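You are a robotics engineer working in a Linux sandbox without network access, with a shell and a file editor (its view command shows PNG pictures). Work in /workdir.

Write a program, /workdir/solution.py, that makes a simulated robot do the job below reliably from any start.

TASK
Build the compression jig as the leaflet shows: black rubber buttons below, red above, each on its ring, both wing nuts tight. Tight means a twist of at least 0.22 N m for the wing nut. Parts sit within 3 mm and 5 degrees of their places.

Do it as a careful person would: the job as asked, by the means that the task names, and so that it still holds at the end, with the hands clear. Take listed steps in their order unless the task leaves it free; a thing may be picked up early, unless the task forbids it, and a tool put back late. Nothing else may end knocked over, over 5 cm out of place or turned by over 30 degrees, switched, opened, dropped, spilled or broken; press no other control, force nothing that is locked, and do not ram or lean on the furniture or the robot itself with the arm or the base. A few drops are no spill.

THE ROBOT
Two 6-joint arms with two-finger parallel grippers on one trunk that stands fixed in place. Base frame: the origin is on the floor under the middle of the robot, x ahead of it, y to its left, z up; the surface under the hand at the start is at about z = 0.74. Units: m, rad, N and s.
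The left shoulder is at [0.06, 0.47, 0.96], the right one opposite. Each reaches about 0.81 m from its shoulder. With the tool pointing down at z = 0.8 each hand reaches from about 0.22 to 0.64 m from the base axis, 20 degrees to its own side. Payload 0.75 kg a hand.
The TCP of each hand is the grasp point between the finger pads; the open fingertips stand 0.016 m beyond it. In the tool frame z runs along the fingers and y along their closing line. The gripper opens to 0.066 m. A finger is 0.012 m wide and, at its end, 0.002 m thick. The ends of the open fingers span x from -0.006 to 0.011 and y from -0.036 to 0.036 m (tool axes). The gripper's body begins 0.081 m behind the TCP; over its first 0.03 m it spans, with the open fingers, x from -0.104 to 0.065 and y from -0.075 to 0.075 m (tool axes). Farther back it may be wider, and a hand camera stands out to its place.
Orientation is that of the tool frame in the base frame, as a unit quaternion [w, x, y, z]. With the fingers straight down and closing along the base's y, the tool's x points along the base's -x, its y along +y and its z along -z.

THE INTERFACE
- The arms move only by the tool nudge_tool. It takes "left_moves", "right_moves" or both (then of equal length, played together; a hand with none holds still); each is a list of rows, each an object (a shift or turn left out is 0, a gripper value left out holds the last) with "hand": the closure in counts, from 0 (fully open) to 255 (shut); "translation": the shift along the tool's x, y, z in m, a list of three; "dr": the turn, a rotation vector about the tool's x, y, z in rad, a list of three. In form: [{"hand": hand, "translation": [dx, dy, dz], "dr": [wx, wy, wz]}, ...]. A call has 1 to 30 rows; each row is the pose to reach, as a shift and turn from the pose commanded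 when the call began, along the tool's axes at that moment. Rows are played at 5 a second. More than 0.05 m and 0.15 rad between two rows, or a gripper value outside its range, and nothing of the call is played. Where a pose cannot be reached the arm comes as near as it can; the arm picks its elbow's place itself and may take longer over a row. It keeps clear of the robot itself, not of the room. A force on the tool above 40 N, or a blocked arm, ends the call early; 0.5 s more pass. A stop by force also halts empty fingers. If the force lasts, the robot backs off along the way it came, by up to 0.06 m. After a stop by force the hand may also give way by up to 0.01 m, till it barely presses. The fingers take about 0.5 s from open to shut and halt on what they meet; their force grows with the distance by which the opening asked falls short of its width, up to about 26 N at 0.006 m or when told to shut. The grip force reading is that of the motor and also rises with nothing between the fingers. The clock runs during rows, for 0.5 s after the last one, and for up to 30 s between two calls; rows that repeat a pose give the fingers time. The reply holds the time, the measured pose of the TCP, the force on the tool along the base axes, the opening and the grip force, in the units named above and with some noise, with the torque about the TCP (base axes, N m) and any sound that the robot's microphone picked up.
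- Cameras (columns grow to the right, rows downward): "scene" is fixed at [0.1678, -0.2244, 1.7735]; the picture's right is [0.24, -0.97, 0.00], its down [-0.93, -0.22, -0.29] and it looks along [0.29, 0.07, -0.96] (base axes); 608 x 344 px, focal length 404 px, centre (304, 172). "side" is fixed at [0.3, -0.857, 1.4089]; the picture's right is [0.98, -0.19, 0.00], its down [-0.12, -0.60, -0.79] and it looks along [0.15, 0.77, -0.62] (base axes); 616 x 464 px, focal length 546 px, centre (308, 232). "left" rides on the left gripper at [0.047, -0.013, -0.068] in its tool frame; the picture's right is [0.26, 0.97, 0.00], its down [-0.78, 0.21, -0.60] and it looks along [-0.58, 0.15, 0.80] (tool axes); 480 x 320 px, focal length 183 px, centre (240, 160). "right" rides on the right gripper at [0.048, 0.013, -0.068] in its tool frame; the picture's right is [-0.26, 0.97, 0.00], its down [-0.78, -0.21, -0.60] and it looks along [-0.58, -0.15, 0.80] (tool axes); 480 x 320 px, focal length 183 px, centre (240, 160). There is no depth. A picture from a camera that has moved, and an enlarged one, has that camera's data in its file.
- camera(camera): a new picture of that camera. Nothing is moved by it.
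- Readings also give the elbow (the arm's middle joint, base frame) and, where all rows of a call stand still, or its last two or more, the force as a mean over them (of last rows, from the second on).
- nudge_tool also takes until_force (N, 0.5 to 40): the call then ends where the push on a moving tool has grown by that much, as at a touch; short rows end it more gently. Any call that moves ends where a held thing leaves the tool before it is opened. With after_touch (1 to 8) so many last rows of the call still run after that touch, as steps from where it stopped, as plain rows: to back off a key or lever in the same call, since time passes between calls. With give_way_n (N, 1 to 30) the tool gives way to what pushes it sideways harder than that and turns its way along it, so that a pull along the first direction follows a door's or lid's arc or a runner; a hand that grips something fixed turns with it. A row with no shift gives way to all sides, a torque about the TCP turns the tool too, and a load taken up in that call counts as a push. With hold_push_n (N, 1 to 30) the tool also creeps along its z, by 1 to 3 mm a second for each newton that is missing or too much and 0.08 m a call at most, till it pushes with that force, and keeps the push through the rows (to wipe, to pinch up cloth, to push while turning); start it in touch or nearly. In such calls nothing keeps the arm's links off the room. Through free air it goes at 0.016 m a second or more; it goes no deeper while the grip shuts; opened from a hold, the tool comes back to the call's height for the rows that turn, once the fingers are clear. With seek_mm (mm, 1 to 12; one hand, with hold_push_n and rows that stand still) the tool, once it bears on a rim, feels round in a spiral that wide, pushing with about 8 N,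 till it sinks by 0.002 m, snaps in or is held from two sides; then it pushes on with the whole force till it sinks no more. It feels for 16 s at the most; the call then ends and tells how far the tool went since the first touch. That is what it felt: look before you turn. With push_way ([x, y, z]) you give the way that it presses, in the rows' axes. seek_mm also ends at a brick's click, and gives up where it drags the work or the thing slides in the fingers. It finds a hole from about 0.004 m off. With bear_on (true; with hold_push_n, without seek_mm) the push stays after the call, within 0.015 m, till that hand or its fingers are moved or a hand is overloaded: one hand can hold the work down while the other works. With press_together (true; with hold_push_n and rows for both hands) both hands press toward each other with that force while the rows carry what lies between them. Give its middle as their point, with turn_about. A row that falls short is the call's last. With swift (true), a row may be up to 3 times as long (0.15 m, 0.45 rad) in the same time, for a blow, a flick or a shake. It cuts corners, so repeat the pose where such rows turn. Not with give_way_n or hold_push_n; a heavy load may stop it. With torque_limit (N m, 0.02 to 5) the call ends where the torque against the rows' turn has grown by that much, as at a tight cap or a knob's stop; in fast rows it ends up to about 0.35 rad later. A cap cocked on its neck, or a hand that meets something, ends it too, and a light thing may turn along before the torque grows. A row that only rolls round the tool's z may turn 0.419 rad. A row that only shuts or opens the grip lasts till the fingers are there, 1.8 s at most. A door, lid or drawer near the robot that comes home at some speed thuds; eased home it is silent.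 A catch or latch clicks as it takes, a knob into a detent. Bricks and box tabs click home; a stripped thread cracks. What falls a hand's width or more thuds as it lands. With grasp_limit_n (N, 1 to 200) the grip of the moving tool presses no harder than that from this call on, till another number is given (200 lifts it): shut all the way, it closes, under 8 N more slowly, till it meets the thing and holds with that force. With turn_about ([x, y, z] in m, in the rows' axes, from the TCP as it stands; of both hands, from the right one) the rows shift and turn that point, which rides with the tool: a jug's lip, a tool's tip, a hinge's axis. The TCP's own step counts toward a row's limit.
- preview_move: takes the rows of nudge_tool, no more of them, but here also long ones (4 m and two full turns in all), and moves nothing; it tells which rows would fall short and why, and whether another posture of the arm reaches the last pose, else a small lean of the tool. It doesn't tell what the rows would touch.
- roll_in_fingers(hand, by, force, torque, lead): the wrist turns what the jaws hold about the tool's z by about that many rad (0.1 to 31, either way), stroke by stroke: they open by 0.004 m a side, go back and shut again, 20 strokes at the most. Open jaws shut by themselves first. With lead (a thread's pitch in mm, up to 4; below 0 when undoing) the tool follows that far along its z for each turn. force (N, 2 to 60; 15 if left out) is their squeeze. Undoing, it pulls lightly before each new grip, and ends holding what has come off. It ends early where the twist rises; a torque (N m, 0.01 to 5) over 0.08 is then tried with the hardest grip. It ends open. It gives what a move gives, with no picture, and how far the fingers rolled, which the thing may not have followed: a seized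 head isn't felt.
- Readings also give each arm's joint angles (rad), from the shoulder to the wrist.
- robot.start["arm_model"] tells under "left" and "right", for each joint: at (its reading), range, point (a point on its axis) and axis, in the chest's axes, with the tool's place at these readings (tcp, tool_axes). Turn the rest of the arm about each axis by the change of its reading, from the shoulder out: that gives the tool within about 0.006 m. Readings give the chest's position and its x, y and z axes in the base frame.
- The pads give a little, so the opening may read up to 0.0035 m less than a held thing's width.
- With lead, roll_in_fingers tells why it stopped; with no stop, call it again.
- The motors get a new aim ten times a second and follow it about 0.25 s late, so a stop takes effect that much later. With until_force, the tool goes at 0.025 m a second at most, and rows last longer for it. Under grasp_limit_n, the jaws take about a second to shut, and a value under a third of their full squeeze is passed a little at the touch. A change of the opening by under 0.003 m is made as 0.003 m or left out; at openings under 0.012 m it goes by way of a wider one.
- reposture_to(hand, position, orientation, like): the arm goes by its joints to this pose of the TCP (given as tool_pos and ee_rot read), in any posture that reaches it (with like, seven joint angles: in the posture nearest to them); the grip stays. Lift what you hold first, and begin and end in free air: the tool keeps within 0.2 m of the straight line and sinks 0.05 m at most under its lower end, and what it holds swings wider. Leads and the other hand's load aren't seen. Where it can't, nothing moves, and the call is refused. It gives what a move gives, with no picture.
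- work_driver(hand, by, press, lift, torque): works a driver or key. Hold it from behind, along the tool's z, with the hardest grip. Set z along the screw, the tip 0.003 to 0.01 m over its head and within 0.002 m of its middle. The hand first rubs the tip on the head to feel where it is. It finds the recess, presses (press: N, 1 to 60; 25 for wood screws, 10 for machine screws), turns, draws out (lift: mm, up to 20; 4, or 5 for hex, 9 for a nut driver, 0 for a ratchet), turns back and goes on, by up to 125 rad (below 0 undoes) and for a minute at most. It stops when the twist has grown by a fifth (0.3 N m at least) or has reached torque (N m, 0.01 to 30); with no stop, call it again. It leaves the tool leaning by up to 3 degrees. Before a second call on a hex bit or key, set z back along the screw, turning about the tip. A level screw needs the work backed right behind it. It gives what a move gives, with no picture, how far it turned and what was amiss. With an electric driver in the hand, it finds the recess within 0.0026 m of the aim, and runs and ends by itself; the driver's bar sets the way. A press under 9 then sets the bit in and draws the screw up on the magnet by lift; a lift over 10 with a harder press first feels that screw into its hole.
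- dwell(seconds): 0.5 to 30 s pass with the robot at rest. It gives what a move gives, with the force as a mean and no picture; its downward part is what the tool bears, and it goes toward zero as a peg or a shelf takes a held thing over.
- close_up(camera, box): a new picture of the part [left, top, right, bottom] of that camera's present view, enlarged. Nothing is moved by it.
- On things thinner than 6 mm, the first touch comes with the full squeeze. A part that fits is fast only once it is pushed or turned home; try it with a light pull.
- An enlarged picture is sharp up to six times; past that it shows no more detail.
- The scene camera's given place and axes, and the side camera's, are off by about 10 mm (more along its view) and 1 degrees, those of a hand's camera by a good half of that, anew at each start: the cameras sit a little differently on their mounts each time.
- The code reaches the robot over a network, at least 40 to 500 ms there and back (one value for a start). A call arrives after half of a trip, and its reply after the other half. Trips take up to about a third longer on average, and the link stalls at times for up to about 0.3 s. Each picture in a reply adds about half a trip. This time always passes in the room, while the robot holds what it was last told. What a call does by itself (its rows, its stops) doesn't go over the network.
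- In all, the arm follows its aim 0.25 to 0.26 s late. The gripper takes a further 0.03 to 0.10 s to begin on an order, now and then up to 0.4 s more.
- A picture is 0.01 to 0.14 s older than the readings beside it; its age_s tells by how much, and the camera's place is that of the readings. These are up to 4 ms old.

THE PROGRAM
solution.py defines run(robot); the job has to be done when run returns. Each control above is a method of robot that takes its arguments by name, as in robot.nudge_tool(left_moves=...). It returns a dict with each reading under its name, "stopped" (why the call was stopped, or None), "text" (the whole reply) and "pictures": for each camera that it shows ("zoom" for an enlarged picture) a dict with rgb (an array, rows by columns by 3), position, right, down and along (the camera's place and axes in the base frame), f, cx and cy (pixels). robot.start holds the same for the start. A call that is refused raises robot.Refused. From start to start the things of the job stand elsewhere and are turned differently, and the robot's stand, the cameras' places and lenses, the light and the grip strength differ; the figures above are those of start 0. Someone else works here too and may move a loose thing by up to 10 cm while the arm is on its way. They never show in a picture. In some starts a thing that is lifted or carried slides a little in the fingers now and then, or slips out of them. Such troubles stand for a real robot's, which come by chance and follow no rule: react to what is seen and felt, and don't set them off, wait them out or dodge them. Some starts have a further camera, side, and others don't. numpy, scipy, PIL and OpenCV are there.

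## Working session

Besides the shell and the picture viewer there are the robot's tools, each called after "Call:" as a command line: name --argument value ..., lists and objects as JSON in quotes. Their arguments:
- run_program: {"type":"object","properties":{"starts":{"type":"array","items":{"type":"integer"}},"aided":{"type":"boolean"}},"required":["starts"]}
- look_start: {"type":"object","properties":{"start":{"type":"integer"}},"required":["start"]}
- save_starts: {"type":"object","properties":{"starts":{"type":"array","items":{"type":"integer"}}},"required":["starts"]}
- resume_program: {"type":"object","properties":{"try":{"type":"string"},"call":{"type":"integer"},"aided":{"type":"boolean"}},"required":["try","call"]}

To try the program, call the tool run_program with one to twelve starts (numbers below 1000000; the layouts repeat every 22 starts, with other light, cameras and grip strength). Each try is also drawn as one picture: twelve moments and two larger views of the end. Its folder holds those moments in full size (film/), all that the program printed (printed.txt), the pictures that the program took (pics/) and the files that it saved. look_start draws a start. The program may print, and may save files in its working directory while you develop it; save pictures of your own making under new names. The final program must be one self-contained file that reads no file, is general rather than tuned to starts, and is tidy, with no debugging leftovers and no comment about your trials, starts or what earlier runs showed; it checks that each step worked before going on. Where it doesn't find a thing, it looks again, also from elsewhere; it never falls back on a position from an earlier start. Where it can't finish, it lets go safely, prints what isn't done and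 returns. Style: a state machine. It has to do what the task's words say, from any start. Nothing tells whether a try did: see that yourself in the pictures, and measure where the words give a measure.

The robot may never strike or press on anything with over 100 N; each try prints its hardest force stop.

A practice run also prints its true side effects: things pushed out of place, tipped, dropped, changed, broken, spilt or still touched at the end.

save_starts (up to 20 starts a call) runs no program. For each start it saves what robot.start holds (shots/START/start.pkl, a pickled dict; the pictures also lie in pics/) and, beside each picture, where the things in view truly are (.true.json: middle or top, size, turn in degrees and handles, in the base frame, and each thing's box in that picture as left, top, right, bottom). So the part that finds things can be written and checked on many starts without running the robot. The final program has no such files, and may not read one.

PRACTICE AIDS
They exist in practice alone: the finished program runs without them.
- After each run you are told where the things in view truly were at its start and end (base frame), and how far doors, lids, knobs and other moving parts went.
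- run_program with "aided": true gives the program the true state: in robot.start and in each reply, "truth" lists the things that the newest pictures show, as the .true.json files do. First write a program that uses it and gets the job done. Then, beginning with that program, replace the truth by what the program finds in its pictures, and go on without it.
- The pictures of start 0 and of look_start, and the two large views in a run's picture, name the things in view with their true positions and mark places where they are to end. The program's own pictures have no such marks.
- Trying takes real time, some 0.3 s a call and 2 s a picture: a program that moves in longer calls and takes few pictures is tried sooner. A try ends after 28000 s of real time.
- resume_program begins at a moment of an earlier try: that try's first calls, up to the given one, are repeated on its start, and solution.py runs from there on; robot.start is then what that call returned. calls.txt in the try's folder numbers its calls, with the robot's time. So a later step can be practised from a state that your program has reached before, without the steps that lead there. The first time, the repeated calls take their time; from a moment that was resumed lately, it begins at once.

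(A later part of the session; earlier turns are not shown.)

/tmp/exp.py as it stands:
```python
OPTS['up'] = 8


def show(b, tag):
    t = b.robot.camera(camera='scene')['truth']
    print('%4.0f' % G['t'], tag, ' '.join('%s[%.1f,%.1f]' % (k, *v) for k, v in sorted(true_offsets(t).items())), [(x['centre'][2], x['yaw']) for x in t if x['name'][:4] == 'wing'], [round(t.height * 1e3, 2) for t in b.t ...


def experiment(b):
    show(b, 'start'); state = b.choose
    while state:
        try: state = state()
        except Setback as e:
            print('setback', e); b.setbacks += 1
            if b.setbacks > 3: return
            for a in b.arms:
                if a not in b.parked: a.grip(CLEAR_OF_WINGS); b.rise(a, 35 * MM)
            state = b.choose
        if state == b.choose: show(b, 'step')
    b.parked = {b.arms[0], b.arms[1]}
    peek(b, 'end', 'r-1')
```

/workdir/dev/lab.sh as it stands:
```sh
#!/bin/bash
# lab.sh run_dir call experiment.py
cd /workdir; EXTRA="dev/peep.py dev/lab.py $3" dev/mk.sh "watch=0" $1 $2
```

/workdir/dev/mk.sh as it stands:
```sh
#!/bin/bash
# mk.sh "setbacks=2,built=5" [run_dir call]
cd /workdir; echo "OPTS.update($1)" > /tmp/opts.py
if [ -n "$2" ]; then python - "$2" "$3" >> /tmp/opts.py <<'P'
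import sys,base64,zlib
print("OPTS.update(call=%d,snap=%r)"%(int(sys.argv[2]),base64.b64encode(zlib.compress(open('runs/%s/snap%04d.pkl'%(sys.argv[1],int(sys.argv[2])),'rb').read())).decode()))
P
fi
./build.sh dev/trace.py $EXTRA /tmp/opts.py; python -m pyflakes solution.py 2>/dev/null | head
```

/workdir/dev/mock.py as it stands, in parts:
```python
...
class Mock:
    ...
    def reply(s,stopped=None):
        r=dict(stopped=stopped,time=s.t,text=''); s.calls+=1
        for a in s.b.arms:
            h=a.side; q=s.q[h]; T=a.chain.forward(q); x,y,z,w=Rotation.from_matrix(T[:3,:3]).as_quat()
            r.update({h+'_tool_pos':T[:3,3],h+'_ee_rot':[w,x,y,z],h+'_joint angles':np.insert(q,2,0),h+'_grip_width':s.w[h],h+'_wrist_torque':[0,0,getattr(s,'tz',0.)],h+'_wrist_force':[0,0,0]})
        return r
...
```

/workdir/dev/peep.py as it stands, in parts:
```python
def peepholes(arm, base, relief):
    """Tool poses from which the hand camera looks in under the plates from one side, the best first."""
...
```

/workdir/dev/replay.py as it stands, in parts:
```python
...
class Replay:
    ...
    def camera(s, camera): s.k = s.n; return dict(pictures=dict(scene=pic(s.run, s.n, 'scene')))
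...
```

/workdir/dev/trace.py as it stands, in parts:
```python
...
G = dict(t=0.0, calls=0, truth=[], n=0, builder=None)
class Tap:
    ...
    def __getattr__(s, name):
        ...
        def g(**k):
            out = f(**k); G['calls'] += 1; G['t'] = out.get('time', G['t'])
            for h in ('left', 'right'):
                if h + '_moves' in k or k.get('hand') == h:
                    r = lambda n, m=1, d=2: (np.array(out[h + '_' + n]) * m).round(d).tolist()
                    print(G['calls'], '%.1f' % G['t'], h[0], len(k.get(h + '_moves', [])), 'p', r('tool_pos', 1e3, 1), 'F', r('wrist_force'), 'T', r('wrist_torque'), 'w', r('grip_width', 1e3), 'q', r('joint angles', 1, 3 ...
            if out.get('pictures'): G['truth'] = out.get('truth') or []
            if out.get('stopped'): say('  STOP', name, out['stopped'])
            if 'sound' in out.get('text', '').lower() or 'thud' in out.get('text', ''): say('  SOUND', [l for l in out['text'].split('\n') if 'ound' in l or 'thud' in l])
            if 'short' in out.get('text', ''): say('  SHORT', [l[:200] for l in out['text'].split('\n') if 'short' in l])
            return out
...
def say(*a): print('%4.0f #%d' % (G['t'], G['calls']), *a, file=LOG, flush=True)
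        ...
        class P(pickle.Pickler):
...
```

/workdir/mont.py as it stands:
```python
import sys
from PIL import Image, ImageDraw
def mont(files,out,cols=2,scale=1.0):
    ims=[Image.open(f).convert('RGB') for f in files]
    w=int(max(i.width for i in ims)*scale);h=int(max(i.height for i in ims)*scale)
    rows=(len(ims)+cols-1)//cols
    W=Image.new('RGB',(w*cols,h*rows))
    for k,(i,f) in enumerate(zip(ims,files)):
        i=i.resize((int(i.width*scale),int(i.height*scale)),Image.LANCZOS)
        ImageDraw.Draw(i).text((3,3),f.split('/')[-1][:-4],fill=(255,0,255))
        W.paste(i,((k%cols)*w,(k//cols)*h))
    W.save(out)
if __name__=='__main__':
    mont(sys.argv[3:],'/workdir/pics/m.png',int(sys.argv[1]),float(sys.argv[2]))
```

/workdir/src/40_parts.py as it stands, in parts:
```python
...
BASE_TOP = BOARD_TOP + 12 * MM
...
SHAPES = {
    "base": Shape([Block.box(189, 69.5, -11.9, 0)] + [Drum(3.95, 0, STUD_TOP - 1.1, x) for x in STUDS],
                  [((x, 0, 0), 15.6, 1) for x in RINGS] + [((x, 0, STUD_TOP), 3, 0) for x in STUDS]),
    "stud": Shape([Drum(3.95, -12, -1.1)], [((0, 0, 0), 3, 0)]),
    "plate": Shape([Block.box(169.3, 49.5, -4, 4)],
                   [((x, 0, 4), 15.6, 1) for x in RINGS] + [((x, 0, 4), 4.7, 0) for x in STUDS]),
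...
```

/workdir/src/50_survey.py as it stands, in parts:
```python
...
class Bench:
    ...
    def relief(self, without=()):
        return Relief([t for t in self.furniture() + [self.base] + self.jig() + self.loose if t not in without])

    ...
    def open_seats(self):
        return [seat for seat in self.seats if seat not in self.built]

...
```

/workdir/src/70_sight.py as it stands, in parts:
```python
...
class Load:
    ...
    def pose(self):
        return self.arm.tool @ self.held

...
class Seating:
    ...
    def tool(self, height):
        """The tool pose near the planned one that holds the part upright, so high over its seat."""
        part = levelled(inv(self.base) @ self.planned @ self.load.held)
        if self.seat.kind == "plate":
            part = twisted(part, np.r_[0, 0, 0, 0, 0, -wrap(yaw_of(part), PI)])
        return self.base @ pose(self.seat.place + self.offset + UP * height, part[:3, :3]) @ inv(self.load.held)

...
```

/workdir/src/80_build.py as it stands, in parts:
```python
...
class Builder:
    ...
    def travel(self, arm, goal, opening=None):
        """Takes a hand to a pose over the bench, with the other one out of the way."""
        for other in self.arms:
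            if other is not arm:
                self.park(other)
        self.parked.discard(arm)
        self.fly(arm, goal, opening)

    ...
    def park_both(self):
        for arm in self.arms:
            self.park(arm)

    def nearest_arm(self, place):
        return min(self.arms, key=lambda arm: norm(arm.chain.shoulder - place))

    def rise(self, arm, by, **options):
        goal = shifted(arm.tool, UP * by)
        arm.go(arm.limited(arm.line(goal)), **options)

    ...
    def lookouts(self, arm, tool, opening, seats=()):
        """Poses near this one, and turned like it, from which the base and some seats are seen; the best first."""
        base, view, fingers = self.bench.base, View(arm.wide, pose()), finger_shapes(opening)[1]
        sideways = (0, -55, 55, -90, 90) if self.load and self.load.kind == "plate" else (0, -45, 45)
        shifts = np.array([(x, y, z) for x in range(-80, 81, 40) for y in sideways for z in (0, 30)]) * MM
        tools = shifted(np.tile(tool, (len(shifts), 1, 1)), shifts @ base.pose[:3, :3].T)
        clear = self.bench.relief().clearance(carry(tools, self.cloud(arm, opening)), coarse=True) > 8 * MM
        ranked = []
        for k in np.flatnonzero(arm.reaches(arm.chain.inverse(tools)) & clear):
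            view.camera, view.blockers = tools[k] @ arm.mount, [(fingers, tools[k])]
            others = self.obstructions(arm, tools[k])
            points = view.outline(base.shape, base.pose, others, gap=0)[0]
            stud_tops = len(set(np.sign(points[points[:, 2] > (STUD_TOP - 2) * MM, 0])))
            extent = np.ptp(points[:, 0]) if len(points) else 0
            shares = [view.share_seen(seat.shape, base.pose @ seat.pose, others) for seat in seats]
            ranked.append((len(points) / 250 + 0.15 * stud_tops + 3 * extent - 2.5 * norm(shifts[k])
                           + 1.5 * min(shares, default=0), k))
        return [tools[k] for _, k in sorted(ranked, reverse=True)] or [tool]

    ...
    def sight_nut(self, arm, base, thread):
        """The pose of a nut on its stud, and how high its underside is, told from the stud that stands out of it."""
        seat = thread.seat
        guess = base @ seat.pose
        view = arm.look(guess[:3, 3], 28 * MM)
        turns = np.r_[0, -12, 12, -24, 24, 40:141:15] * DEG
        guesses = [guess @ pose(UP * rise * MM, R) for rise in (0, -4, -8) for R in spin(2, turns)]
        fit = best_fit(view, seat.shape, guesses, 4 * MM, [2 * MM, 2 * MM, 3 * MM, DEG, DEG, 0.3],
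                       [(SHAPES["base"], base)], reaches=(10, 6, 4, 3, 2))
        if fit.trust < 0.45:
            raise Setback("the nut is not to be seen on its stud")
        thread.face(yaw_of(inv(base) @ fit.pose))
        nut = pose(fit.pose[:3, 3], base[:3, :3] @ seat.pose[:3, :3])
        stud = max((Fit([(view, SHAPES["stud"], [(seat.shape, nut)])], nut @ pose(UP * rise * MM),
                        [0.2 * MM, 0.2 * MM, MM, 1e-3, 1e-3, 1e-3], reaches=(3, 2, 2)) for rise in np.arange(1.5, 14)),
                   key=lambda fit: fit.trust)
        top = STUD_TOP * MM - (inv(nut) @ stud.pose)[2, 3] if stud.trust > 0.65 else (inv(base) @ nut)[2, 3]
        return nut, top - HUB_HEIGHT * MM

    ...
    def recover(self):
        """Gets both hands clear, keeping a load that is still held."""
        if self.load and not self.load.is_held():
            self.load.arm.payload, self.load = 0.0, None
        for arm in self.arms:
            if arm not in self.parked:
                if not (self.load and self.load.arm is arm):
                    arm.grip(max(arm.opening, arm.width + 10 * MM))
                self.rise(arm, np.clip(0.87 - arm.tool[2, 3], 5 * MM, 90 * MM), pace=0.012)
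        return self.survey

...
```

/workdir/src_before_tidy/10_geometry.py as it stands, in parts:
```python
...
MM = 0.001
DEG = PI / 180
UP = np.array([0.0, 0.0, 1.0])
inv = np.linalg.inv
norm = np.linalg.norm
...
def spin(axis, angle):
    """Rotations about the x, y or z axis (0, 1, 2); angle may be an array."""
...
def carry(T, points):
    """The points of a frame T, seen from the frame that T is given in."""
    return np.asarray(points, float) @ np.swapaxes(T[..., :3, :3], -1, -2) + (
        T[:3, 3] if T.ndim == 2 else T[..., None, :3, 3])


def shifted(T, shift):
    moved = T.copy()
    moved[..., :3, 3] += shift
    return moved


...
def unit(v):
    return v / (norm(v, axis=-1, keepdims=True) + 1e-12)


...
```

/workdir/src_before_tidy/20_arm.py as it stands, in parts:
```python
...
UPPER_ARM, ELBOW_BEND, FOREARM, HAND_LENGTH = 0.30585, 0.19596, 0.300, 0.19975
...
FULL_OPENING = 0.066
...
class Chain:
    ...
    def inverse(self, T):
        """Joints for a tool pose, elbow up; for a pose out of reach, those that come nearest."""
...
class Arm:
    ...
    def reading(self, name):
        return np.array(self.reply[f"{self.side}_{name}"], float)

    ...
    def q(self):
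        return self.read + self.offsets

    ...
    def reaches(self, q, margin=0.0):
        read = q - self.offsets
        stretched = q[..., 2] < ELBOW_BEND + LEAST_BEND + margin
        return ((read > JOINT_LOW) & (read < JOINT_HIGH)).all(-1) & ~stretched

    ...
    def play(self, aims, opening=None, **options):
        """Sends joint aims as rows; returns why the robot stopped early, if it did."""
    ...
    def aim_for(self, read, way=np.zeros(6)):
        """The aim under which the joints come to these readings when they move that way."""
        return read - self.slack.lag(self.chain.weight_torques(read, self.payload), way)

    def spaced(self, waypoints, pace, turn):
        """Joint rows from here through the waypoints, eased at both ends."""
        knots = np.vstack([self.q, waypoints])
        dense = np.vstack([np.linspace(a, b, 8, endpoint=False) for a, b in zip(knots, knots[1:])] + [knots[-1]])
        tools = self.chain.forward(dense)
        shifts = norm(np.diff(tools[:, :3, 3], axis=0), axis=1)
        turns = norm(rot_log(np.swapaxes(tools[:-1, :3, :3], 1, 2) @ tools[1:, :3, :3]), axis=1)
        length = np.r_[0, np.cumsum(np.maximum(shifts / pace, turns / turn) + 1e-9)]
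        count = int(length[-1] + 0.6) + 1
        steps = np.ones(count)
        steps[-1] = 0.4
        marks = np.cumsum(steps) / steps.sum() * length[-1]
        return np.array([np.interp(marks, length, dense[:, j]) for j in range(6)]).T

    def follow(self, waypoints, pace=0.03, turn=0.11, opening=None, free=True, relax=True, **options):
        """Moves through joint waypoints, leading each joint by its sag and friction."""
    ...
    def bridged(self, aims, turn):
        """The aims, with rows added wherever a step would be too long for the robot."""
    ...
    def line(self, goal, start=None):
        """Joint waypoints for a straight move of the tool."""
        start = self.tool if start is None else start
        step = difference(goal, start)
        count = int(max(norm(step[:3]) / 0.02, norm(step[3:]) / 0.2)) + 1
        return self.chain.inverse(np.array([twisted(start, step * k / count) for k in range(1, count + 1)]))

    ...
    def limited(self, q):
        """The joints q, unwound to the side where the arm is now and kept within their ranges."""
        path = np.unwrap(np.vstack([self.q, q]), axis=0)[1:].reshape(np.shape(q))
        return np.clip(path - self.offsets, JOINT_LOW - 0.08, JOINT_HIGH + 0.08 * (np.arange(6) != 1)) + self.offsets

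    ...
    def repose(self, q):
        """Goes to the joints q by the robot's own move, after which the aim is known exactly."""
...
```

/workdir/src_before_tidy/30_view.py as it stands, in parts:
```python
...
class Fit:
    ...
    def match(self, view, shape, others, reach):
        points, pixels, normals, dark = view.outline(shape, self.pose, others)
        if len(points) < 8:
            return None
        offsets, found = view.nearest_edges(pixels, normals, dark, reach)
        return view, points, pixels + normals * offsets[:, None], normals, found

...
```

```bash
cd /workdir && sed -n 478,545p runs/032_start125/calls.txt | tr '\n' ';'; cat /tmp/exp.py | head -3; ls runs/040_start125/*.pkl
```

```text
478 713.1 s nudge_tool;479 714.5 s nudge_tool;480 715.9 s nudge_tool;481 717.7 s nudge_tool;482 719.0 s nudge_tool;483 720.6 s nudge_tool;484 721.4 s nudge_tool;485 723.6 s nudge_tool;486 723.7 s close_up;487 730.4 s nudge_tool;488 735.6 s nudge_tool;489 735.6 s close_up;490 735.7 s close_up;491 737.1 s nudge_tool;492 738.9 s nudge_tool;493 741.0 s nudge_tool;494 742.0 s nudge_tool;495 743.6 s nudge_tool;496 744.7 s nudge_tool;497 746.1 s nudge_tool;498 748.2 s nudge_tool;499 749.8 s nudge_tool;500 750.6 s reposture_to;501 757.3 s nudge_tool;502 761.9 s nudge_tool;503 762.0 s camera;504 762.0 s close_up;505 762.1 s close_up;506 762.2 s close_up;507 762.3 s close_up;508 762.4 s close_up;509 762.5 s close_up;510 779.8 s nudge_tool;511 785.0 s nudge_tool;512 785.0 s close_up;513 785.1 s close_up;514 786.5 s nudge_tool;515 788.4 s nudge_tool;516 790.3 s nudge_tool;517 791.5 s nudge_tool;518 793.2 s nudge_tool;519 795.3 s nudge_tool;520 797.4 s nudge_tool;521 798.5 s nudge_tool;522 800.2 s nudge_tool;523 801.6 s nudge_tool;524 802.6 s nudge_tool;525 803.7 s nudge_tool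;526 805.8 s nudge_tool;527 806.8 s nudge_tool;528 809.0 s nudge_tool;529 809.8 s reposture_to;530 816.4 s nudge_tool;531 821.2 s nudge_tool;532 821.2 s camera;533 821.3 s close_up;534 821.4 s close_up;535 821.5 s close_up;536 821.6 s close_up;537 821.7 s close_up;538 821.8 s close_up;539 839.1 s nudge_tool;540 842.2 s nudge_tool;541 842.3 s close_up;542 842.4 s close_up;543 844.4 s nudge_tool;544 845.8 s nudge_tool;545 845.9 s close_up;OPTS['up'] = 8


runs/040_start125/moves.pkl
runs/040_start125/snap0052.pkl
runs/040_start125/views.pkl
```

```bash
cd /workdir && python - <<'E'
p='src/50_survey.py'; s=open(p).read()
import re
s=re.sub(r"        self\.dbg\.append.*\n","",s)
open(p,'w').write(s)
E
cat > /tmp/exp.py <<'E'
def experiment(b):
    arm = b.arms[0]; arm.opening = 0; arm.payload = .5
    q0 = arm.q.copy(); T0 = arm.tool
    def rep(tag, st): print('%s %s z%.0f bend%.2f F%s' % (tag, st and st[15:75].replace('(left hand): the force on the tool passed its limit', ''), arm.tool[2, 3] * 1e3, arm.q[2] - ELBOW_BEND, arm.reading('wrist_force').round()), flush=True)
    def inward(d, up):
        return shifted(arm.tool, d * MM * unit((arm.chain.shoulder - arm.tool[:3, 3]) * [1, 1, 0]) + UP * up * MM)
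    def back():
        for _ in range(6):
            if arm.q[2] - ELBOW_BEND > .7: break
            rep(' out', arm.follow(arm.limited(arm.line(inward(50, 25))), pace=.02))
        arm.repose(arm.q); rep(' back', arm.follow([q0], pace=.022))
    rep('start', None)
    rep('provoke', arm.follow(arm.limited(arm.line(inward(40, -5))), pace=.022))
    for name in ('rows12', 'repose', 'rows30', 'rows4', 'repose'):
        back()
        if name == 'repose':
            try: arm.repose(arm.chain.inverse(inward(45, 20))); rep(name, arm.reply['stopped'])
            except Exception as e: print(name, repr(e)[:150])
        else: rep(name, arm.follow(arm.limited(arm.line(inward(45, 20))), pace=int(name[4:]) * MM))
E
dev/lab.sh 040_start125 52 /tmp/exp.py
```

```text
2737 solution.py
```

Call:
resume_program --try "032_start125" --call 490 --aided true

```text
start 125: the program ran to its end; ended at 779 s after 34 calls; force stops 18, the hardest at 52 N; side effects: jig plate1 is still touched; picture: runs/045_start125/film.png
truly, at the start (base frame, m): compression jig base middle [0.531, -0.178, 0.79], turned -177.0 degrees; brass spacer middle [0.52, -0.076, 0.757], turned -56.0 degrees; brass spacer middle [0.354, 0.125, 0.757], turned -149.0 degrees; black rubber button middle [0.461, -0.046, 0.758], turned 77.0 degrees; black rubber button middle [0.369, -0.424, 0.758], turned 78.0 degrees; black rubber button middle [0.342, -0.364, 0.758], turned 23.0 degrees; pressure plate middle [0.515, 0.14, 0.766], turned -90.0 degrees; brass spacer middle [0.387, 0.226, 0.757], turned 127.0 degrees; brass spacer middle [0.445, 0.12, 0.757], turned -97.0 degrees; red rubber button middle [0.445, -0.106, 0.758], turned -26.0 degrees; red rubber button middle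 [0.343, -0.298, 0.758], turned 24.0 degrees; red rubber button middle [0.662, -0.323, 0.754], turned -17.0 degrees; pressure plate middle [0.6, 0.14, 0.766], turned -90.0 degrees; thick washer middle [0.58, -0.25, 0.762], turned -90.0 degrees; thick washer middle [0.58, -0.31, 0.762], turned -90.0 degrees; wing nut middle [0.48, -0.38, 0.76], turned -145.0 degrees
truly, at the end (base frame, m): compression jig base middle [0.383, -0.061, 0.79], turned 146.0 degrees; brass spacer middle [0.442, -0.1, 0.769], turned -47.0 degrees; brass spacer middle [0.325, -0.022, 0.789], turned -152.0 degrees; black rubber button middle [0.413, -0.082, 0.77], turned 16.0 degrees; black rubber button middle [0.353, -0.041, 0.77], turned 47.0 degrees; black rubber button middle [0.382, -0.061, 0.77], turned 22.0 degrees; pressure plate middle [0.383, -0.061, 0.78], turned -34.0 degrees; brass spacer middle [0.325, -0.023, 0.769], turned 110.0 degrees; brass spacer middle [0.442, -0.099, 0.789], turned -69.0 degrees; red rubber button middle [0.349, -0.03, 0.791], turned -54.0 degrees; red rubber button middle [0.385, -0.047, 0.791], turned 13.0 degrees; red rubber button middle [0.42, -0.067, 0.791], turned 114.0 degrees; pressure plate middle [0.377, -0.112, 0.821], turned -32.0 degrees; thick washer middle [0.58, -0.25, 0.762], turned -90.0 degrees; thick washer middle [0.58, -0.31, 0.762], turned -90.0 degrees; wing nut middle [0.482, -0.379, 0.76], turned -145.0 degrees
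start None z858 bend0.30 F[  4. -10.  -6.]
provoke 3  at 40  z843 bend0.37 F[-8. 18. -4.]
 out 3  at 52  z831 bend0.43 F[-10.  20.  -3.]
 out 3  at 47  z820 bend0.50 F[-7. 17. -3.]
 out 3  at 40  z812 bend0.56 F[-10.  21.  -3.]
 out 4  at 40  z803 bend0.63 F[-9. 20. -4.]
 out 4  at 40  z801 bend0.71 F[-9. 19. -2.]
 back None z857 bend0.31 F[-4.  9. -5.]
rows12 4  at 46  z832 bend0.46 F[-10.  25.  -4.]
 out 3  at 45  z824 bend0.54 F[-9. 20. -3.]
 out 4  at 40  z820 bend0.61 F[-9. 19. -3.]
 out 4  at 40  z818 bend0.71 F[-8. 16. -3.]
 back None z859 bend0.32 F[ 0. -2. -4.]
repose and): the force on the tool passed its limit at 48 N (the re z828 bend0.47 F[-9. 20. -2.]
 out None z807 bend0.17 F[-10.  20.  -2.]
 out None z820 bend0.81 F[  4. -12.  -9.]
 back None z860 bend0.30 F[-6. 10. -4.]
rows30 4  at 49  z830 bend0.53 F[-10.  22.  -4.]
 out 4  at 45  z822 bend0.63 F[-8. 19. -3.]
 out None z860 bend1.00 F[  7. -15.  -6.]
 back None z857 bend0.30 F[-9. 20. -5.]
rows4 5  at 40  z831 bend0.39 F[-10.  24.  -4.]
 out 3  at 48  z818 bend0.48 F[-5. 13. -3.]
 out 3  at 49  z810 bend0.55 F[-10.  21.  -3.]
 out 4  at 40  z804 bend0.65 F[-8. 21. -2.]
 out None z841 bend1.01 F[  4. -11.  -7.]
 back None z856 bend0.31 F[-3.  5. -4.]
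repose and): the force on the tool passed its limit at 48 N (the re z826 bend0.48 F[-10.  22.  -3.]
```

```bash
cd /workdir && cat > /tmp/s1.py <<'E'
import glob,re,os,numpy as np
rows=[]
for d in sorted(glob.glob('runs/02[5-9]_start*')+glob.glob('runs/03[01]_start*')):
    if not os.path.exists(d+'/full.txt'): continue
    st={}; kind=None; state=None
    for l in open(d+'/trace.txt'):
        m=re.match(r'\s*\d+ #(\d+) ([A-Z_]+)\b',l)
        if m and m.group(2) not in('STOP',): state=m.group(2); st[int(m.group(1))]=(state,kind)
        m=re.match(r'\s*\d+ #(\d+) +take (\w+)',l)
        if m: kind=m.group(2); st[int(m.group(1))]=('TAKE',kind)
    ks=sorted(st); minb={}
    for l in open(d+'/full.txt'):
        m=re.match(r'(\d+) \S+ (\w) (\d+) p (\[.*?\]) F (\[.*?\]) T (\[.*?\]) w (\S+) q (\[.*?\]) ?(.*)',l)
        if not m: continue
        c=int(m.group(1)); k=[x for x in ks if x<c]; s=st[k[-1]] if k else None
        q=eval(m.group(8)); b=q[3]-.196; F=np.linalg.norm(eval(m.group(5)))
        if 'limit' in m.group(9): print(d[5:],c,s,m.group(2),'bend%.2f z%.0f'%(b,eval(m.group(4))[2]),m.group(9)[-25:])
        if s and s[0] in('SEAT','TAKE','SCREW','INSPECT'): rows.append((d,s[0],s[1],b,F))
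for key in [('SEAT','plate'),('TAKE','plate'),('SEAT','red'),('SEAT','nut'),('SCREW','nut'),('TAKE','nut'),('TAKE','washer'),('INSPECT','red')]:
    per={}
    for d,s,k,b,F in rows:
        if (s,k)==key: per[d]=min(per.get(d,9),b)
    print(key,np.quantile(list(per.values()),[0,.1,.25,.5,.75]).round(2))
for lo,hi in((.1,.25),(.25,.35),(.35,.45),(.45,.55),(.55,.7),(.7,1)):
    F=[r[4] for r in rows if lo<r[3]<hi]; print(lo,hi,len(F),np.quantile(F,[.5,.9,.99,1]).round())
E
python /tmp/s1.py
```

```text
027_start16 610 ('SEAT', 'plate') l bend0.64 z797 mit at 40 N (the readings
('SEAT', 'plate') [0.22 0.31 0.39 0.48 0.56]
('TAKE', 'plate') [0.39 0.42 0.44 0.49 0.63]
('SEAT', 'red') [0.26 0.48 0.66 0.76 0.83]
('SEAT', 'nut') [0.14 0.22 0.52 0.64 0.7 ]
('SCREW', 'nut') [0.39 0.54 0.62 0.64 0.77]
('TAKE', 'nut') [0.27 0.48 0.52 0.55 0.7 ]
('TAKE', 'washer') [0.5  0.6  0.66 0.7  0.77]
('INSPECT', 'red') [0.46 0.78 0.84 0.99 1.17]
0.1 0.25 17 [16. 19. 21. 21.]
0.25 0.35 27 [14. 21. 24. 24.]
0.35 0.45 211 [12. 20. 25. 29.]
0.45 0.55 750 [10. 18. 24. 27.]
0.55 0.7 3218 [ 8. 16. 20. 29.]
0.7 1 6454 [ 5. 12. 17. 27.]
```

```bash
cd /workdir && cat > /tmp/exp.py <<'E'
def experiment(b):
    arm = b.arms[0]; arm.opening = 0; arm.payload = .5
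    q0 = arm.q.copy(); T0 = arm.tool
    def rep(tag, st): print('%s %s z%.0f bend%.2f F%s' % (tag, st and st[15:75].replace('(left hand): the force on the tool passed its limit', ''), arm.tool[2, 3] * 1e3, arm.q[2] - ELBOW_BEND, arm.reading('wrist_force').round()), flush=True)
    def joint(tag, dq, rows):
        dq = np.array(dq, float); dq[4] = -dq[1] - dq[2]; way = np.sign(dq); r = arm.read.copy()
        aims = [arm.aim_for(r, .7 * way)] + [arm.aim_for(r + dq * k / rows, way) for k in range(1, rows + 1)]
        rep(tag, arm.play(arm.bridged(aims + aims[-1:], .14)))
    def back():
        if not arm.aim_known: arm.repose(arm.q)
        hi = q0 + [0, -.12, 0, 0, .12, 0]
        rep(' back', arm.follow([hi, q0], pace=.015))
    rep('start', None)
    arm.repose(arm.q)
    joint('shoulder up', [0, -.12, 0, 0, 0, 0], 6)
    joint('elbow slow', [0, 0, .2, 0, 0, 0], 10)
    back()
    joint('inward slow', [0, -.2, .3, 0, 0, 0], 20)
    back()
    joint('inward mid', [0, -.2, .3, 0, 0, 0], 8)
    joint('then shoulder up', [0, -.12, 0, 0, 0, 0], 6)
    back()
    joint('inward fast', [0, -.2, .3, 0, 0, 0], 3)
    joint('then both up', [0, -.1, -.03, 0, 0, 0], 6)
    joint('inward slow', [0, -.2, .3, 0, 0, 0], 15)
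E
dev/lab.sh 040_start125 52 /tmp/exp.py
```

```text
2743 solution.py
```

Call:
resume_program --try "032_start125" --call 490 --aided true

```text
start 125: the program ran to its end; ended at 767 s after 16 calls; force stops 6, the hardest at 40 N; side effects: jig plate1 is still touched; picture: runs/046_start125/film.png
truly, at the start (base frame, m): compression jig base middle [0.531, -0.178, 0.79], turned -177.0 degrees; brass spacer middle [0.52, -0.076, 0.757], turned -56.0 degrees; brass spacer middle [0.354, 0.125, 0.757], turned -149.0 degrees; black rubber button middle [0.461, -0.046, 0.758], turned 77.0 degrees; black rubber button middle [0.369, -0.424, 0.758], turned 78.0 degrees; black rubber button middle [0.342, -0.364, 0.758], turned 23.0 degrees; pressure plate middle [0.515, 0.14, 0.766], turned -90.0 degrees; brass spacer middle [0.387, 0.226, 0.757], turned 127.0 degrees; brass spacer middle [0.445, 0.12, 0.757], turned -97.0 degrees; red rubber button middle [0.445, -0.106, 0.758], turned -26.0 degrees; red rubber button middle [0.343, -0.298, 0.758], turned 24.0 degrees; red rubber button middle [0.662, -0.323, 0.754], turned -17.0 degrees; pressure plate middle [0.6, 0.14, 0.766], turned -90.0 degrees; thick washer middle [0.58, -0.25, 0.762], turned -90.0 degrees; thick washer middle [0.58, -0.31, 0.762], turned -90.0 degrees; wing nut middle [0.48, -0.38, 0.76], turned -145.0 degrees
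truly, at the end (base frame, m): compression jig base middle [0.382, -0.064, 0.79], turned 147.0 degrees; brass spacer middle [0.323, -0.027, 0.789], turned -148.0 degrees; pressure plate middle [0.382, -0.064, 0.78], turned -32.0 degrees; brass spacer middle [0.442, -0.102, 0.789], turned -25.0 degrees; red rubber button middle [0.352, -0.044, 0.791], turned -42.0 degrees; red rubber button middle [0.383, -0.065, 0.791], turned 24.0 degrees; red rubber button middle [0.414, -0.083, 0.791], turned 123.0 degrees; pressure plate middle [0.368, -0.084, 0.873], turned -33.0 degrees; thick washer middle [0.58, -0.25, 0.762], turned -90.0 degrees; thick washer middle [0.58, -0.31, 0.762], turned -90.0 degrees; wing nut middle [0.482, -0.379, 0.76], turned -145.0 degrees; wing nut middle [0.661, -0.059, 0.757], turned 42.0 degrees; compression jig kit board middle [0.495, -0.09, 0.752], turned -90.0 degrees; leaflet middle [0.789, -0.017, 0.873], turned -89.0 degrees
start None z858 bend0.30 F[ 4. -9. -7.]
shoulder up 4  at 40  z849 bend0.33 F[ 2. -4. -2.]
elbow slow None z801 bend0.52 F[  9. -17.  -8.]
 back None z858 bend0.30 F[-4. 13. -5.]
inward slow None z878 bend0.59 F[ 12. -27.  -8.]
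 back None z856 bend0.31 F[-9. 17. -7.]
inward mid 5  at 40  z837 bend0.41 F[-8. 18. -4.]
then shoulder up 5  at 40  z834 bend0.40 F[-10.  24.  -4.]
 back 7  at 40  z845 bend0.34 F[-6. 14. -3.]
inward fast 3  at 40  z839 bend0.37 F[-10.  21.  -4.]
then both up 5  at 40  z841 bend0.34 F[-4.  8. -3.]
inward slow None z881 bend0.64 F[ 12. -26.  -7.]
```

```bash
cd /workdir && python - <<'E'
p='src/20_arm.py'; s=open(p).read()
s=s.replace('''        """Joint rows from here through the waypoints, eased at both ends."""
''','''        """Joint rows from here through the waypoints, eased at the end.

        A stretched arm goes slowly, since the drag in its shoulder and elbow then reads as a great force.
        """
''')
s=s.replace('''        length = np.r_[0, np.cumsum(np.maximum(shifts / pace, turns / turn) + 1e-9)]
''','''        folds = abs(np.diff(dense[:, 1:3], axis=0) / [1, 1.5]).max(1)
        fold = np.interp(dense[1:, 2] - ELBOW_BEND, [0.33, 0.5, 0.65, 0.9], [0.01, 0.022, 0.06, 0.3])
        length = np.r_[0, np.cumsum(np.max([shifts / pace, turns / turn, folds / fold], axis=0) + 1e-9)]
''')
open(p,'w').write(s)
p='src/80_build.py'; s=open(p).read()
s=s.replace('''        ranked = []
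        for k in np.flatnonzero(arm.reaches(arm.chain.inverse(tools)) & clear):
''','''        q, ranked = arm.chain.inverse(tools), []
        for k in np.flatnonzero(arm.reaches(q) & clear):
''')
s=s.replace('''                           + 1.5 * min(shares, default=0), k))''','''                           + 1.5 * min(shares, default=0) - 3 * max(ELBOW_BEND + 0.6 - q[k, 2], 0), k))''')
open(p,'w').write(s)
E
cat > /tmp/exp.py <<'E'
def experiment(b):
    arm = b.arms[0]; arm.opening = 0; arm.payload = .5
    q0 = arm.q.copy(); T0 = arm.tool
    def rep(tag, st): print('%s %s z%.0f bend%.2f F%s t%.0f' % (tag, st and st[15:75].replace('(left hand): the force on the tool passed its limit', ''), arm.tool[2, 3] * 1e3, arm.q[2] - ELBOW_BEND, arm.reading('wrist_force').round(), G['t']), flush=True)
    def inward(d, up):
        return shifted(arm.tool, d * MM * unit((arm.chain.shoulder - arm.tool[:3, 3]) * [1, 1, 0]) + UP * up * MM)
    def go(tag, T, **k): rep(tag, arm.follow(arm.limited(arm.line(T)), **k))
    def back():
        if not arm.aim_known: arm.repose(arm.q)
        rep(' back', arm.follow([q0 + [0, -.08, 0, 0, .08, 0], q0], pace=.022))
    rep('start', None); arm.repose(arm.q)
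    go('in', inward(60, 0), pace=.022); back()
    go('rise', inward(0, 30), pace=.012); back()
    go('in2', inward(150, 40), pace=.022); back()
    r = arm.read.copy(); rep('provoke', arm.play([arm.aim_for(r + np.array([0, -.2, .3, 0, -.1, 0]) * k / 6) for k in range(7)]))
    go('rise', inward(0, 30), pace=.012)
    go('rise', inward(0, 10), pace=.012)
    if not arm.aim_known: arm.repose(arm.q)
    go('in3', inward(150, 40), pace=.022)
E
dev/lab.sh 040_start125 52 /tmp/exp.py
```

```text
2742 solution.py
```

Call:
resume_program --try "032_start125" --call 490 --aided true

```text
start 125: the program ran to its end; ended at 770 s after 15 calls; force stops 4, the hardest at 40 N; side effects: jig plate1 is still touched; picture: runs/047_start125/film.png
truly, at the start (base frame, m): compression jig base middle [0.531, -0.178, 0.79], turned -177.0 degrees; brass spacer middle [0.52, -0.076, 0.757], turned -56.0 degrees; brass spacer middle [0.354, 0.125, 0.757], turned -149.0 degrees; black rubber button middle [0.461, -0.046, 0.758], turned 77.0 degrees; black rubber button middle [0.369, -0.424, 0.758], turned 78.0 degrees; black rubber button middle [0.342, -0.364, 0.758], turned 23.0 degrees; pressure plate middle [0.515, 0.14, 0.766], turned -90.0 degrees; brass spacer middle [0.387, 0.226, 0.757], turned 127.0 degrees; brass spacer middle [0.445, 0.12, 0.757], turned -97.0 degrees; red rubber button middle [0.445, -0.106, 0.758], turned -26.0 degrees; red rubber button middle [0.343, -0.298, 0.758], turned 24.0 degrees; red rubber button middle [0.662, -0.323, 0.754], turned -17.0 degrees; pressure plate middle [0.6, 0.14, 0.766], turned -90.0 degrees; thick washer middle [0.58, -0.25, 0.762], turned -90.0 degrees; thick washer middle [0.58, -0.31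, 0.762], turned -90.0 degrees; wing nut middle [0.48, -0.38, 0.76], turned -145.0 degrees
truly, at the end (base frame, m): compression jig base middle [0.382, -0.064, 0.79], turned 147.0 degrees; brass spacer middle [0.323, -0.027, 0.789], turned -148.0 degrees; pressure plate middle [0.382, -0.064, 0.78], turned -32.0 degrees; brass spacer middle [0.442, -0.102, 0.789], turned -25.0 degrees; red rubber button middle [0.352, -0.044, 0.791], turned -42.0 degrees; red rubber button middle [0.383, -0.065, 0.791], turned 24.0 degrees; red rubber button middle [0.414, -0.083, 0.791], turned 123.0 degrees; pressure plate middle [0.312, 0.02, 0.957], turned -32.0 degrees; thick washer middle [0.58, -0.25, 0.762], turned -90.0 degrees; thick washer middle [0.58, -0.31, 0.762], turned -90.0 degrees; wing nut middle [0.482, -0.379, 0.76], turned -145.0 degrees; wing nut middle [0.661, -0.059, 0.757], turned 42.0 degrees; compression jig kit board middle [0.495, -0.09, 0.752], turned -90.0 degrees
start None z858 bend0.30 F[ 4. -9. -7.] t737
in None z846 bend0.95 F[  6. -13.  -7.] t742
 back None z856 bend0.32 F[ 11. -20.  -6.] t748
rise None z876 bend0.22 F[  5. -13.  -6.] t750
 back 9  at 40  z882 bend0.28 F[-2.  7. -3.] t753
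in2 4  at 40  z881 bend0.29 F[-2.  5. -3.] t754
 back 6  at 40  z883 bend0.29 F[ 0. -2. -0.] t757
provoke 4  at 40  z872 bend0.35 F[-9. 21. -6.] t758
rise None z917 bend0.18 F[  0.  -1. -11.] t761
rise None z926 bend0.17 F[  6. -13.  -8.] t763
in3 None z965 bend1.35 F[ 3. -4. -6.] t770
```

```bash
cd /workdir && python - <<'E'
p='src/80_build.py'; s=open(p).read()
s=s.replace('''                self.rise(arm, np.clip(0.87 - arm.tool[2, 3], 5 * MM, 90 * MM), pace=0.012)
''','''                if arm.tool[2, 3] < 0.855:
                    self.rise(arm, min(0.87 - arm.tool[2, 3], 90 * MM), pace=0.012)
''')
open(p,'w').write(s)
E
cat runs/032_start131/printed.txt | cut -c1-120;  cat runs/032_start112/printed.txt runs/032_start114/printed.txt| cut -c1-120; python mont.py 4 0.7 runs/032_start131/pics/115[0-9]_zoom.png runs/032_start131/pics/116[6-8]_zoom.png
```

```text
setback in screw: the nut is not to be seen on its stud
setback in screw: the nut is not to be seen on its stud
the jig is built and both wing nuts are tight
setback in drag: the base is not where it was
the jig is built and both wing nuts are tight
setback in fetch: the fingers have missed the spacer
setback in seat: the base is not where it was
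the jig is built and both wing nuts are tight
```

View /workdir/pics/m.png

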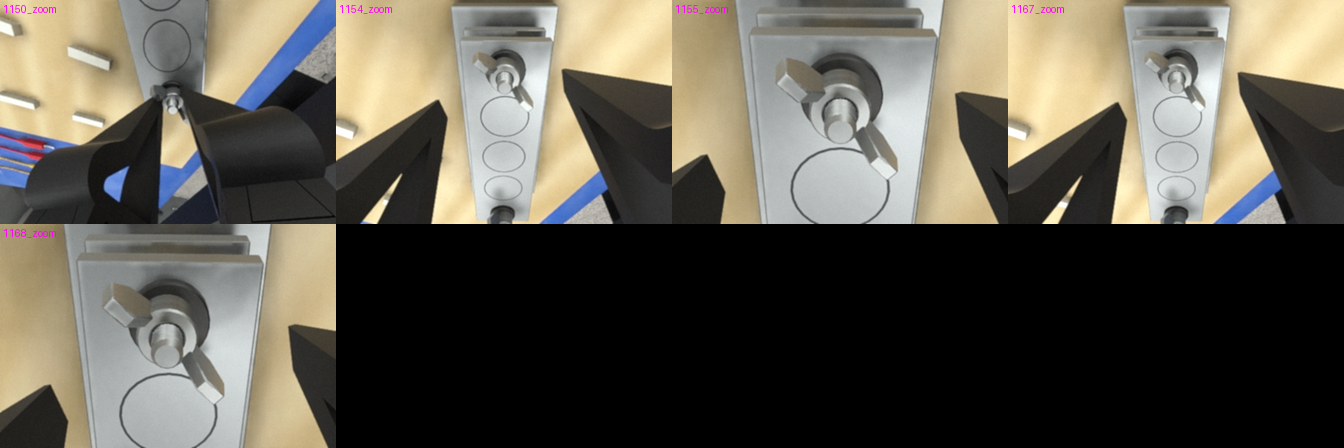

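```bash
cd /workdir && cat dev/peep.py; cat dev/brief.py; python - <<'E'
p='src/80_build.py'; s=open(p).read()
s=s.replace('''[(SHAPES["base"], base)], reaches=(10, 6, 4, 3, 2))''','''[(SHAPES["base"], base)], reaches=(10, 6, 4, 3, 2), tries=6)''')
open(p,'w').write(s)
E
cat build.sh
```

```text
def peepholes(arm, base, relief):
    """Tool poses from which the hand camera looks in under the plates from one side, the best first."""
    middle, fingers = carry(base, UP * 16 * MM), finger_shapes(FULL_OPENING)[1]
    tools = np.array([pose(middle - distance * way - R @ arm.mount[:3, 3], R)
                      for side in yaw_of(base) + np.array([-115, -90, -65, 65, 90, 115]) * DEG
                      for way in spin(2, side) @ spin(1, np.array([22, 28, 34]) * DEG) @ [1, 0, 0]
                      for swing in np.arange(-45, 46, 15) * DEG for lean in np.arange(-45, 1, 15) * DEG
                      for R in [spin(2, side + swing) @ spin(1, lean) @ DOWN]
                      for distance in (0.17, 0.21, 0.26)])
    q, hand = arm.chain.inverse(tools), np.vstack([finger_points(FULL_OPENING), body_points(arm.side)])
    good = arm.reaches(q, 0.25) & (abs(q[:, 3]) < 1.3) & (relief.clearance(carry(tools, hand), coarse=True) > 18 * MM)
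    view, ranked = View(arm.wide, pose()), []
    row = carry(base, np.array([(x, 0, z) for x in range(-50, 51, 10) for z in (0, 33)]) * MM)
    for k in np.flatnonzero(good):
        view.camera, view.blockers = tools[k] @ arm.mount, [(fingers, tools[k])]
        seen = np.mean(view.inside(view.pixels(row), 25) & ~view.hidden(row))
        eye = carry(inv(base), view.eye) - UP * 16 * MM
        ranked.append((3 * seen - norm(eye) / 0.15 + 2 * abs(unit(eye)[1]), k))
    return [tools[k] for _, k in sorted(ranked, reverse=True)]


def under_plates(arm, base, name=None):
    seats = leaflet_seats()
    view = arm.look(carry(base, UP * 16 * MM), 0.085)
    stack = lambda B, skip=None: [(s.shape, B @ s.pose) for s in seats if s is not skip]
    fit = best_fit(view, SHAPES['base'], [twisted(base, np.r_[0, 0, 0, 0, 0, a * DEG]) for a in (0, -3, 3, -6, 6)], 25 * MM, [0.02] * 3 + [0.1] * 3, stack(base), reaches=(14, 10, 6, 4, 3, 2, 2))
    B = fit.pose; out = []; im = view.rgb.copy()
    for u in view.outline(SHAPES['base'], B, stack(B))[1]: im[int(u[1]), int(u[0])] = (0, 255, 0)
    for s in seats:
        if s.kind in BUTTONS:
            others = stack(B, s) + [(SHAPES['base'], B)]
            f = max((Fit([(view, s.shape, others)], B @ shifted(s.pose, [0, y * MM, 0]), [3 * MM, 3 * MM, .1 * MM, 1e-3, 1e-3, 1e-3], reaches=(4, 3, 2, 2)) for y in range(-10, 11, 2)), key=lambda f: f.evidence)
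            out.append('%s%+.0f[%.1f,%.1f]%.2f' % (s.kind[0], s.place[0] / .036, *((carry(inv(B), f.pose[:3, 3]) - s.place)[:2] * 1e3), f.support))
            for u in view.outline(s.shape, f.pose, others)[1]: im[int(u[1]), int(u[0])] = (0, 255, 255)
    if name: cv2.imwrite(name + '.png', im[..., ::-1])
    return B, '%.2f ' % fit.trust + ' '.join(out)
import sys,re,glob
for d in sorted(glob.glob('/workdir/runs/'+sys.argv[1])):
    o=[]
    for l in open(d+'/trace.txt'):
        m=re.match(r'\s*(\d+) #(\d+)\s+(.*)',l)
        if not m: o.append(l.strip()[:150]); continue
        t,c,x=m.groups(); w=x.split()
        if w[0]=='take': o.append('%s%s%s%s'%(w[1][:3],w[2][0].upper(),w[4],'%+d'%int(w[5][4:])))
        elif w[0]=='SET_DOWN': o.append('~')
        elif w[0] in('DRAG','SCREW','SEARCH','FINISH','GIVE_UP','STOPPED'): o.append(w[0]+('#'+c if w[0]=='SCREW' else ''))
        elif w[0]=='!!': o.append('[#%s %s]'%(c,re.sub(r'stopped in row.*hand\): ','',x[11:])[:70]))
        elif w[0]=='SOUND': o.append('[#%s %s]'%(c,x[9:40]))
        elif w[0]=='END': o.append('t%s #%s %s'%(t,c,x))
    print(d.split('/')[-1],' '.join(o))
#!/bin/bash
# build.sh [extra dev files...] -> solution.py
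cd /workdir; cat src/*.py "$@" > solution.py; python -c "import ast;ast.parse(open('solution.py').read())"; wc -l solution.py
```

```bash
cd /workdir && cat > dev/endpeek.py <<'E'


def true_offsets(truth):
    B = [x for x in truth if x['name'].startswith('compression jig base')]
    if not B: return {}
    base = pose(B[0]['centre'][:2] + [BASE_TOP], spin(2, B[0]['yaw'] * DEG)); out = {}
    for x in truth:
        if 'button' in x['name']:
            p = carry(inv(base), np.array(x['centre'])) * 1e3
            out['%s%+d' % (x['name'][0], round(p[0] / 36))] = (p[0] - 36 * round(p[0] / 36), p[1])
    return out


_end0 = _end
def _end(b):
    _end0(b)
    if b.bench.open_seats() or b.load: return
    arm = b.nearest_arm(b.bench.base.place); P = peepholes(arm, b.bench.base.pose, b.bench.relief()); out = {}
    for k in (0, 1, 2, 3, 5, 8):
        b.travel(arm, shifted(P[k], UP * 4 * MM), FULL_OPENING)
        out.update(true_offsets(b.robot.camera(camera=arm.side).get('truth') or []))
        if len(out) == 6: break
    say('   PEEK', k, ' '.join('%s[%.1f,%.1f]' % (k, *v) for k, v in sorted(out.items())))
    b.rise(arm, 70 * MM, pace=0.02); b.park_both()
E
EXTRA="dev/peep.py dev/endpeek.py" dev/mk.sh "setbacks=30,watch=0"; python -c "import solution"; rm -f trace.txt full.txt; sed -i "s/elif w\[0\]=='END'/elif w[0]=='PEEK': o.append(x)\n        elif w[0]=='END'/" dev/brief.py
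```

```text
2680 solution.py
```

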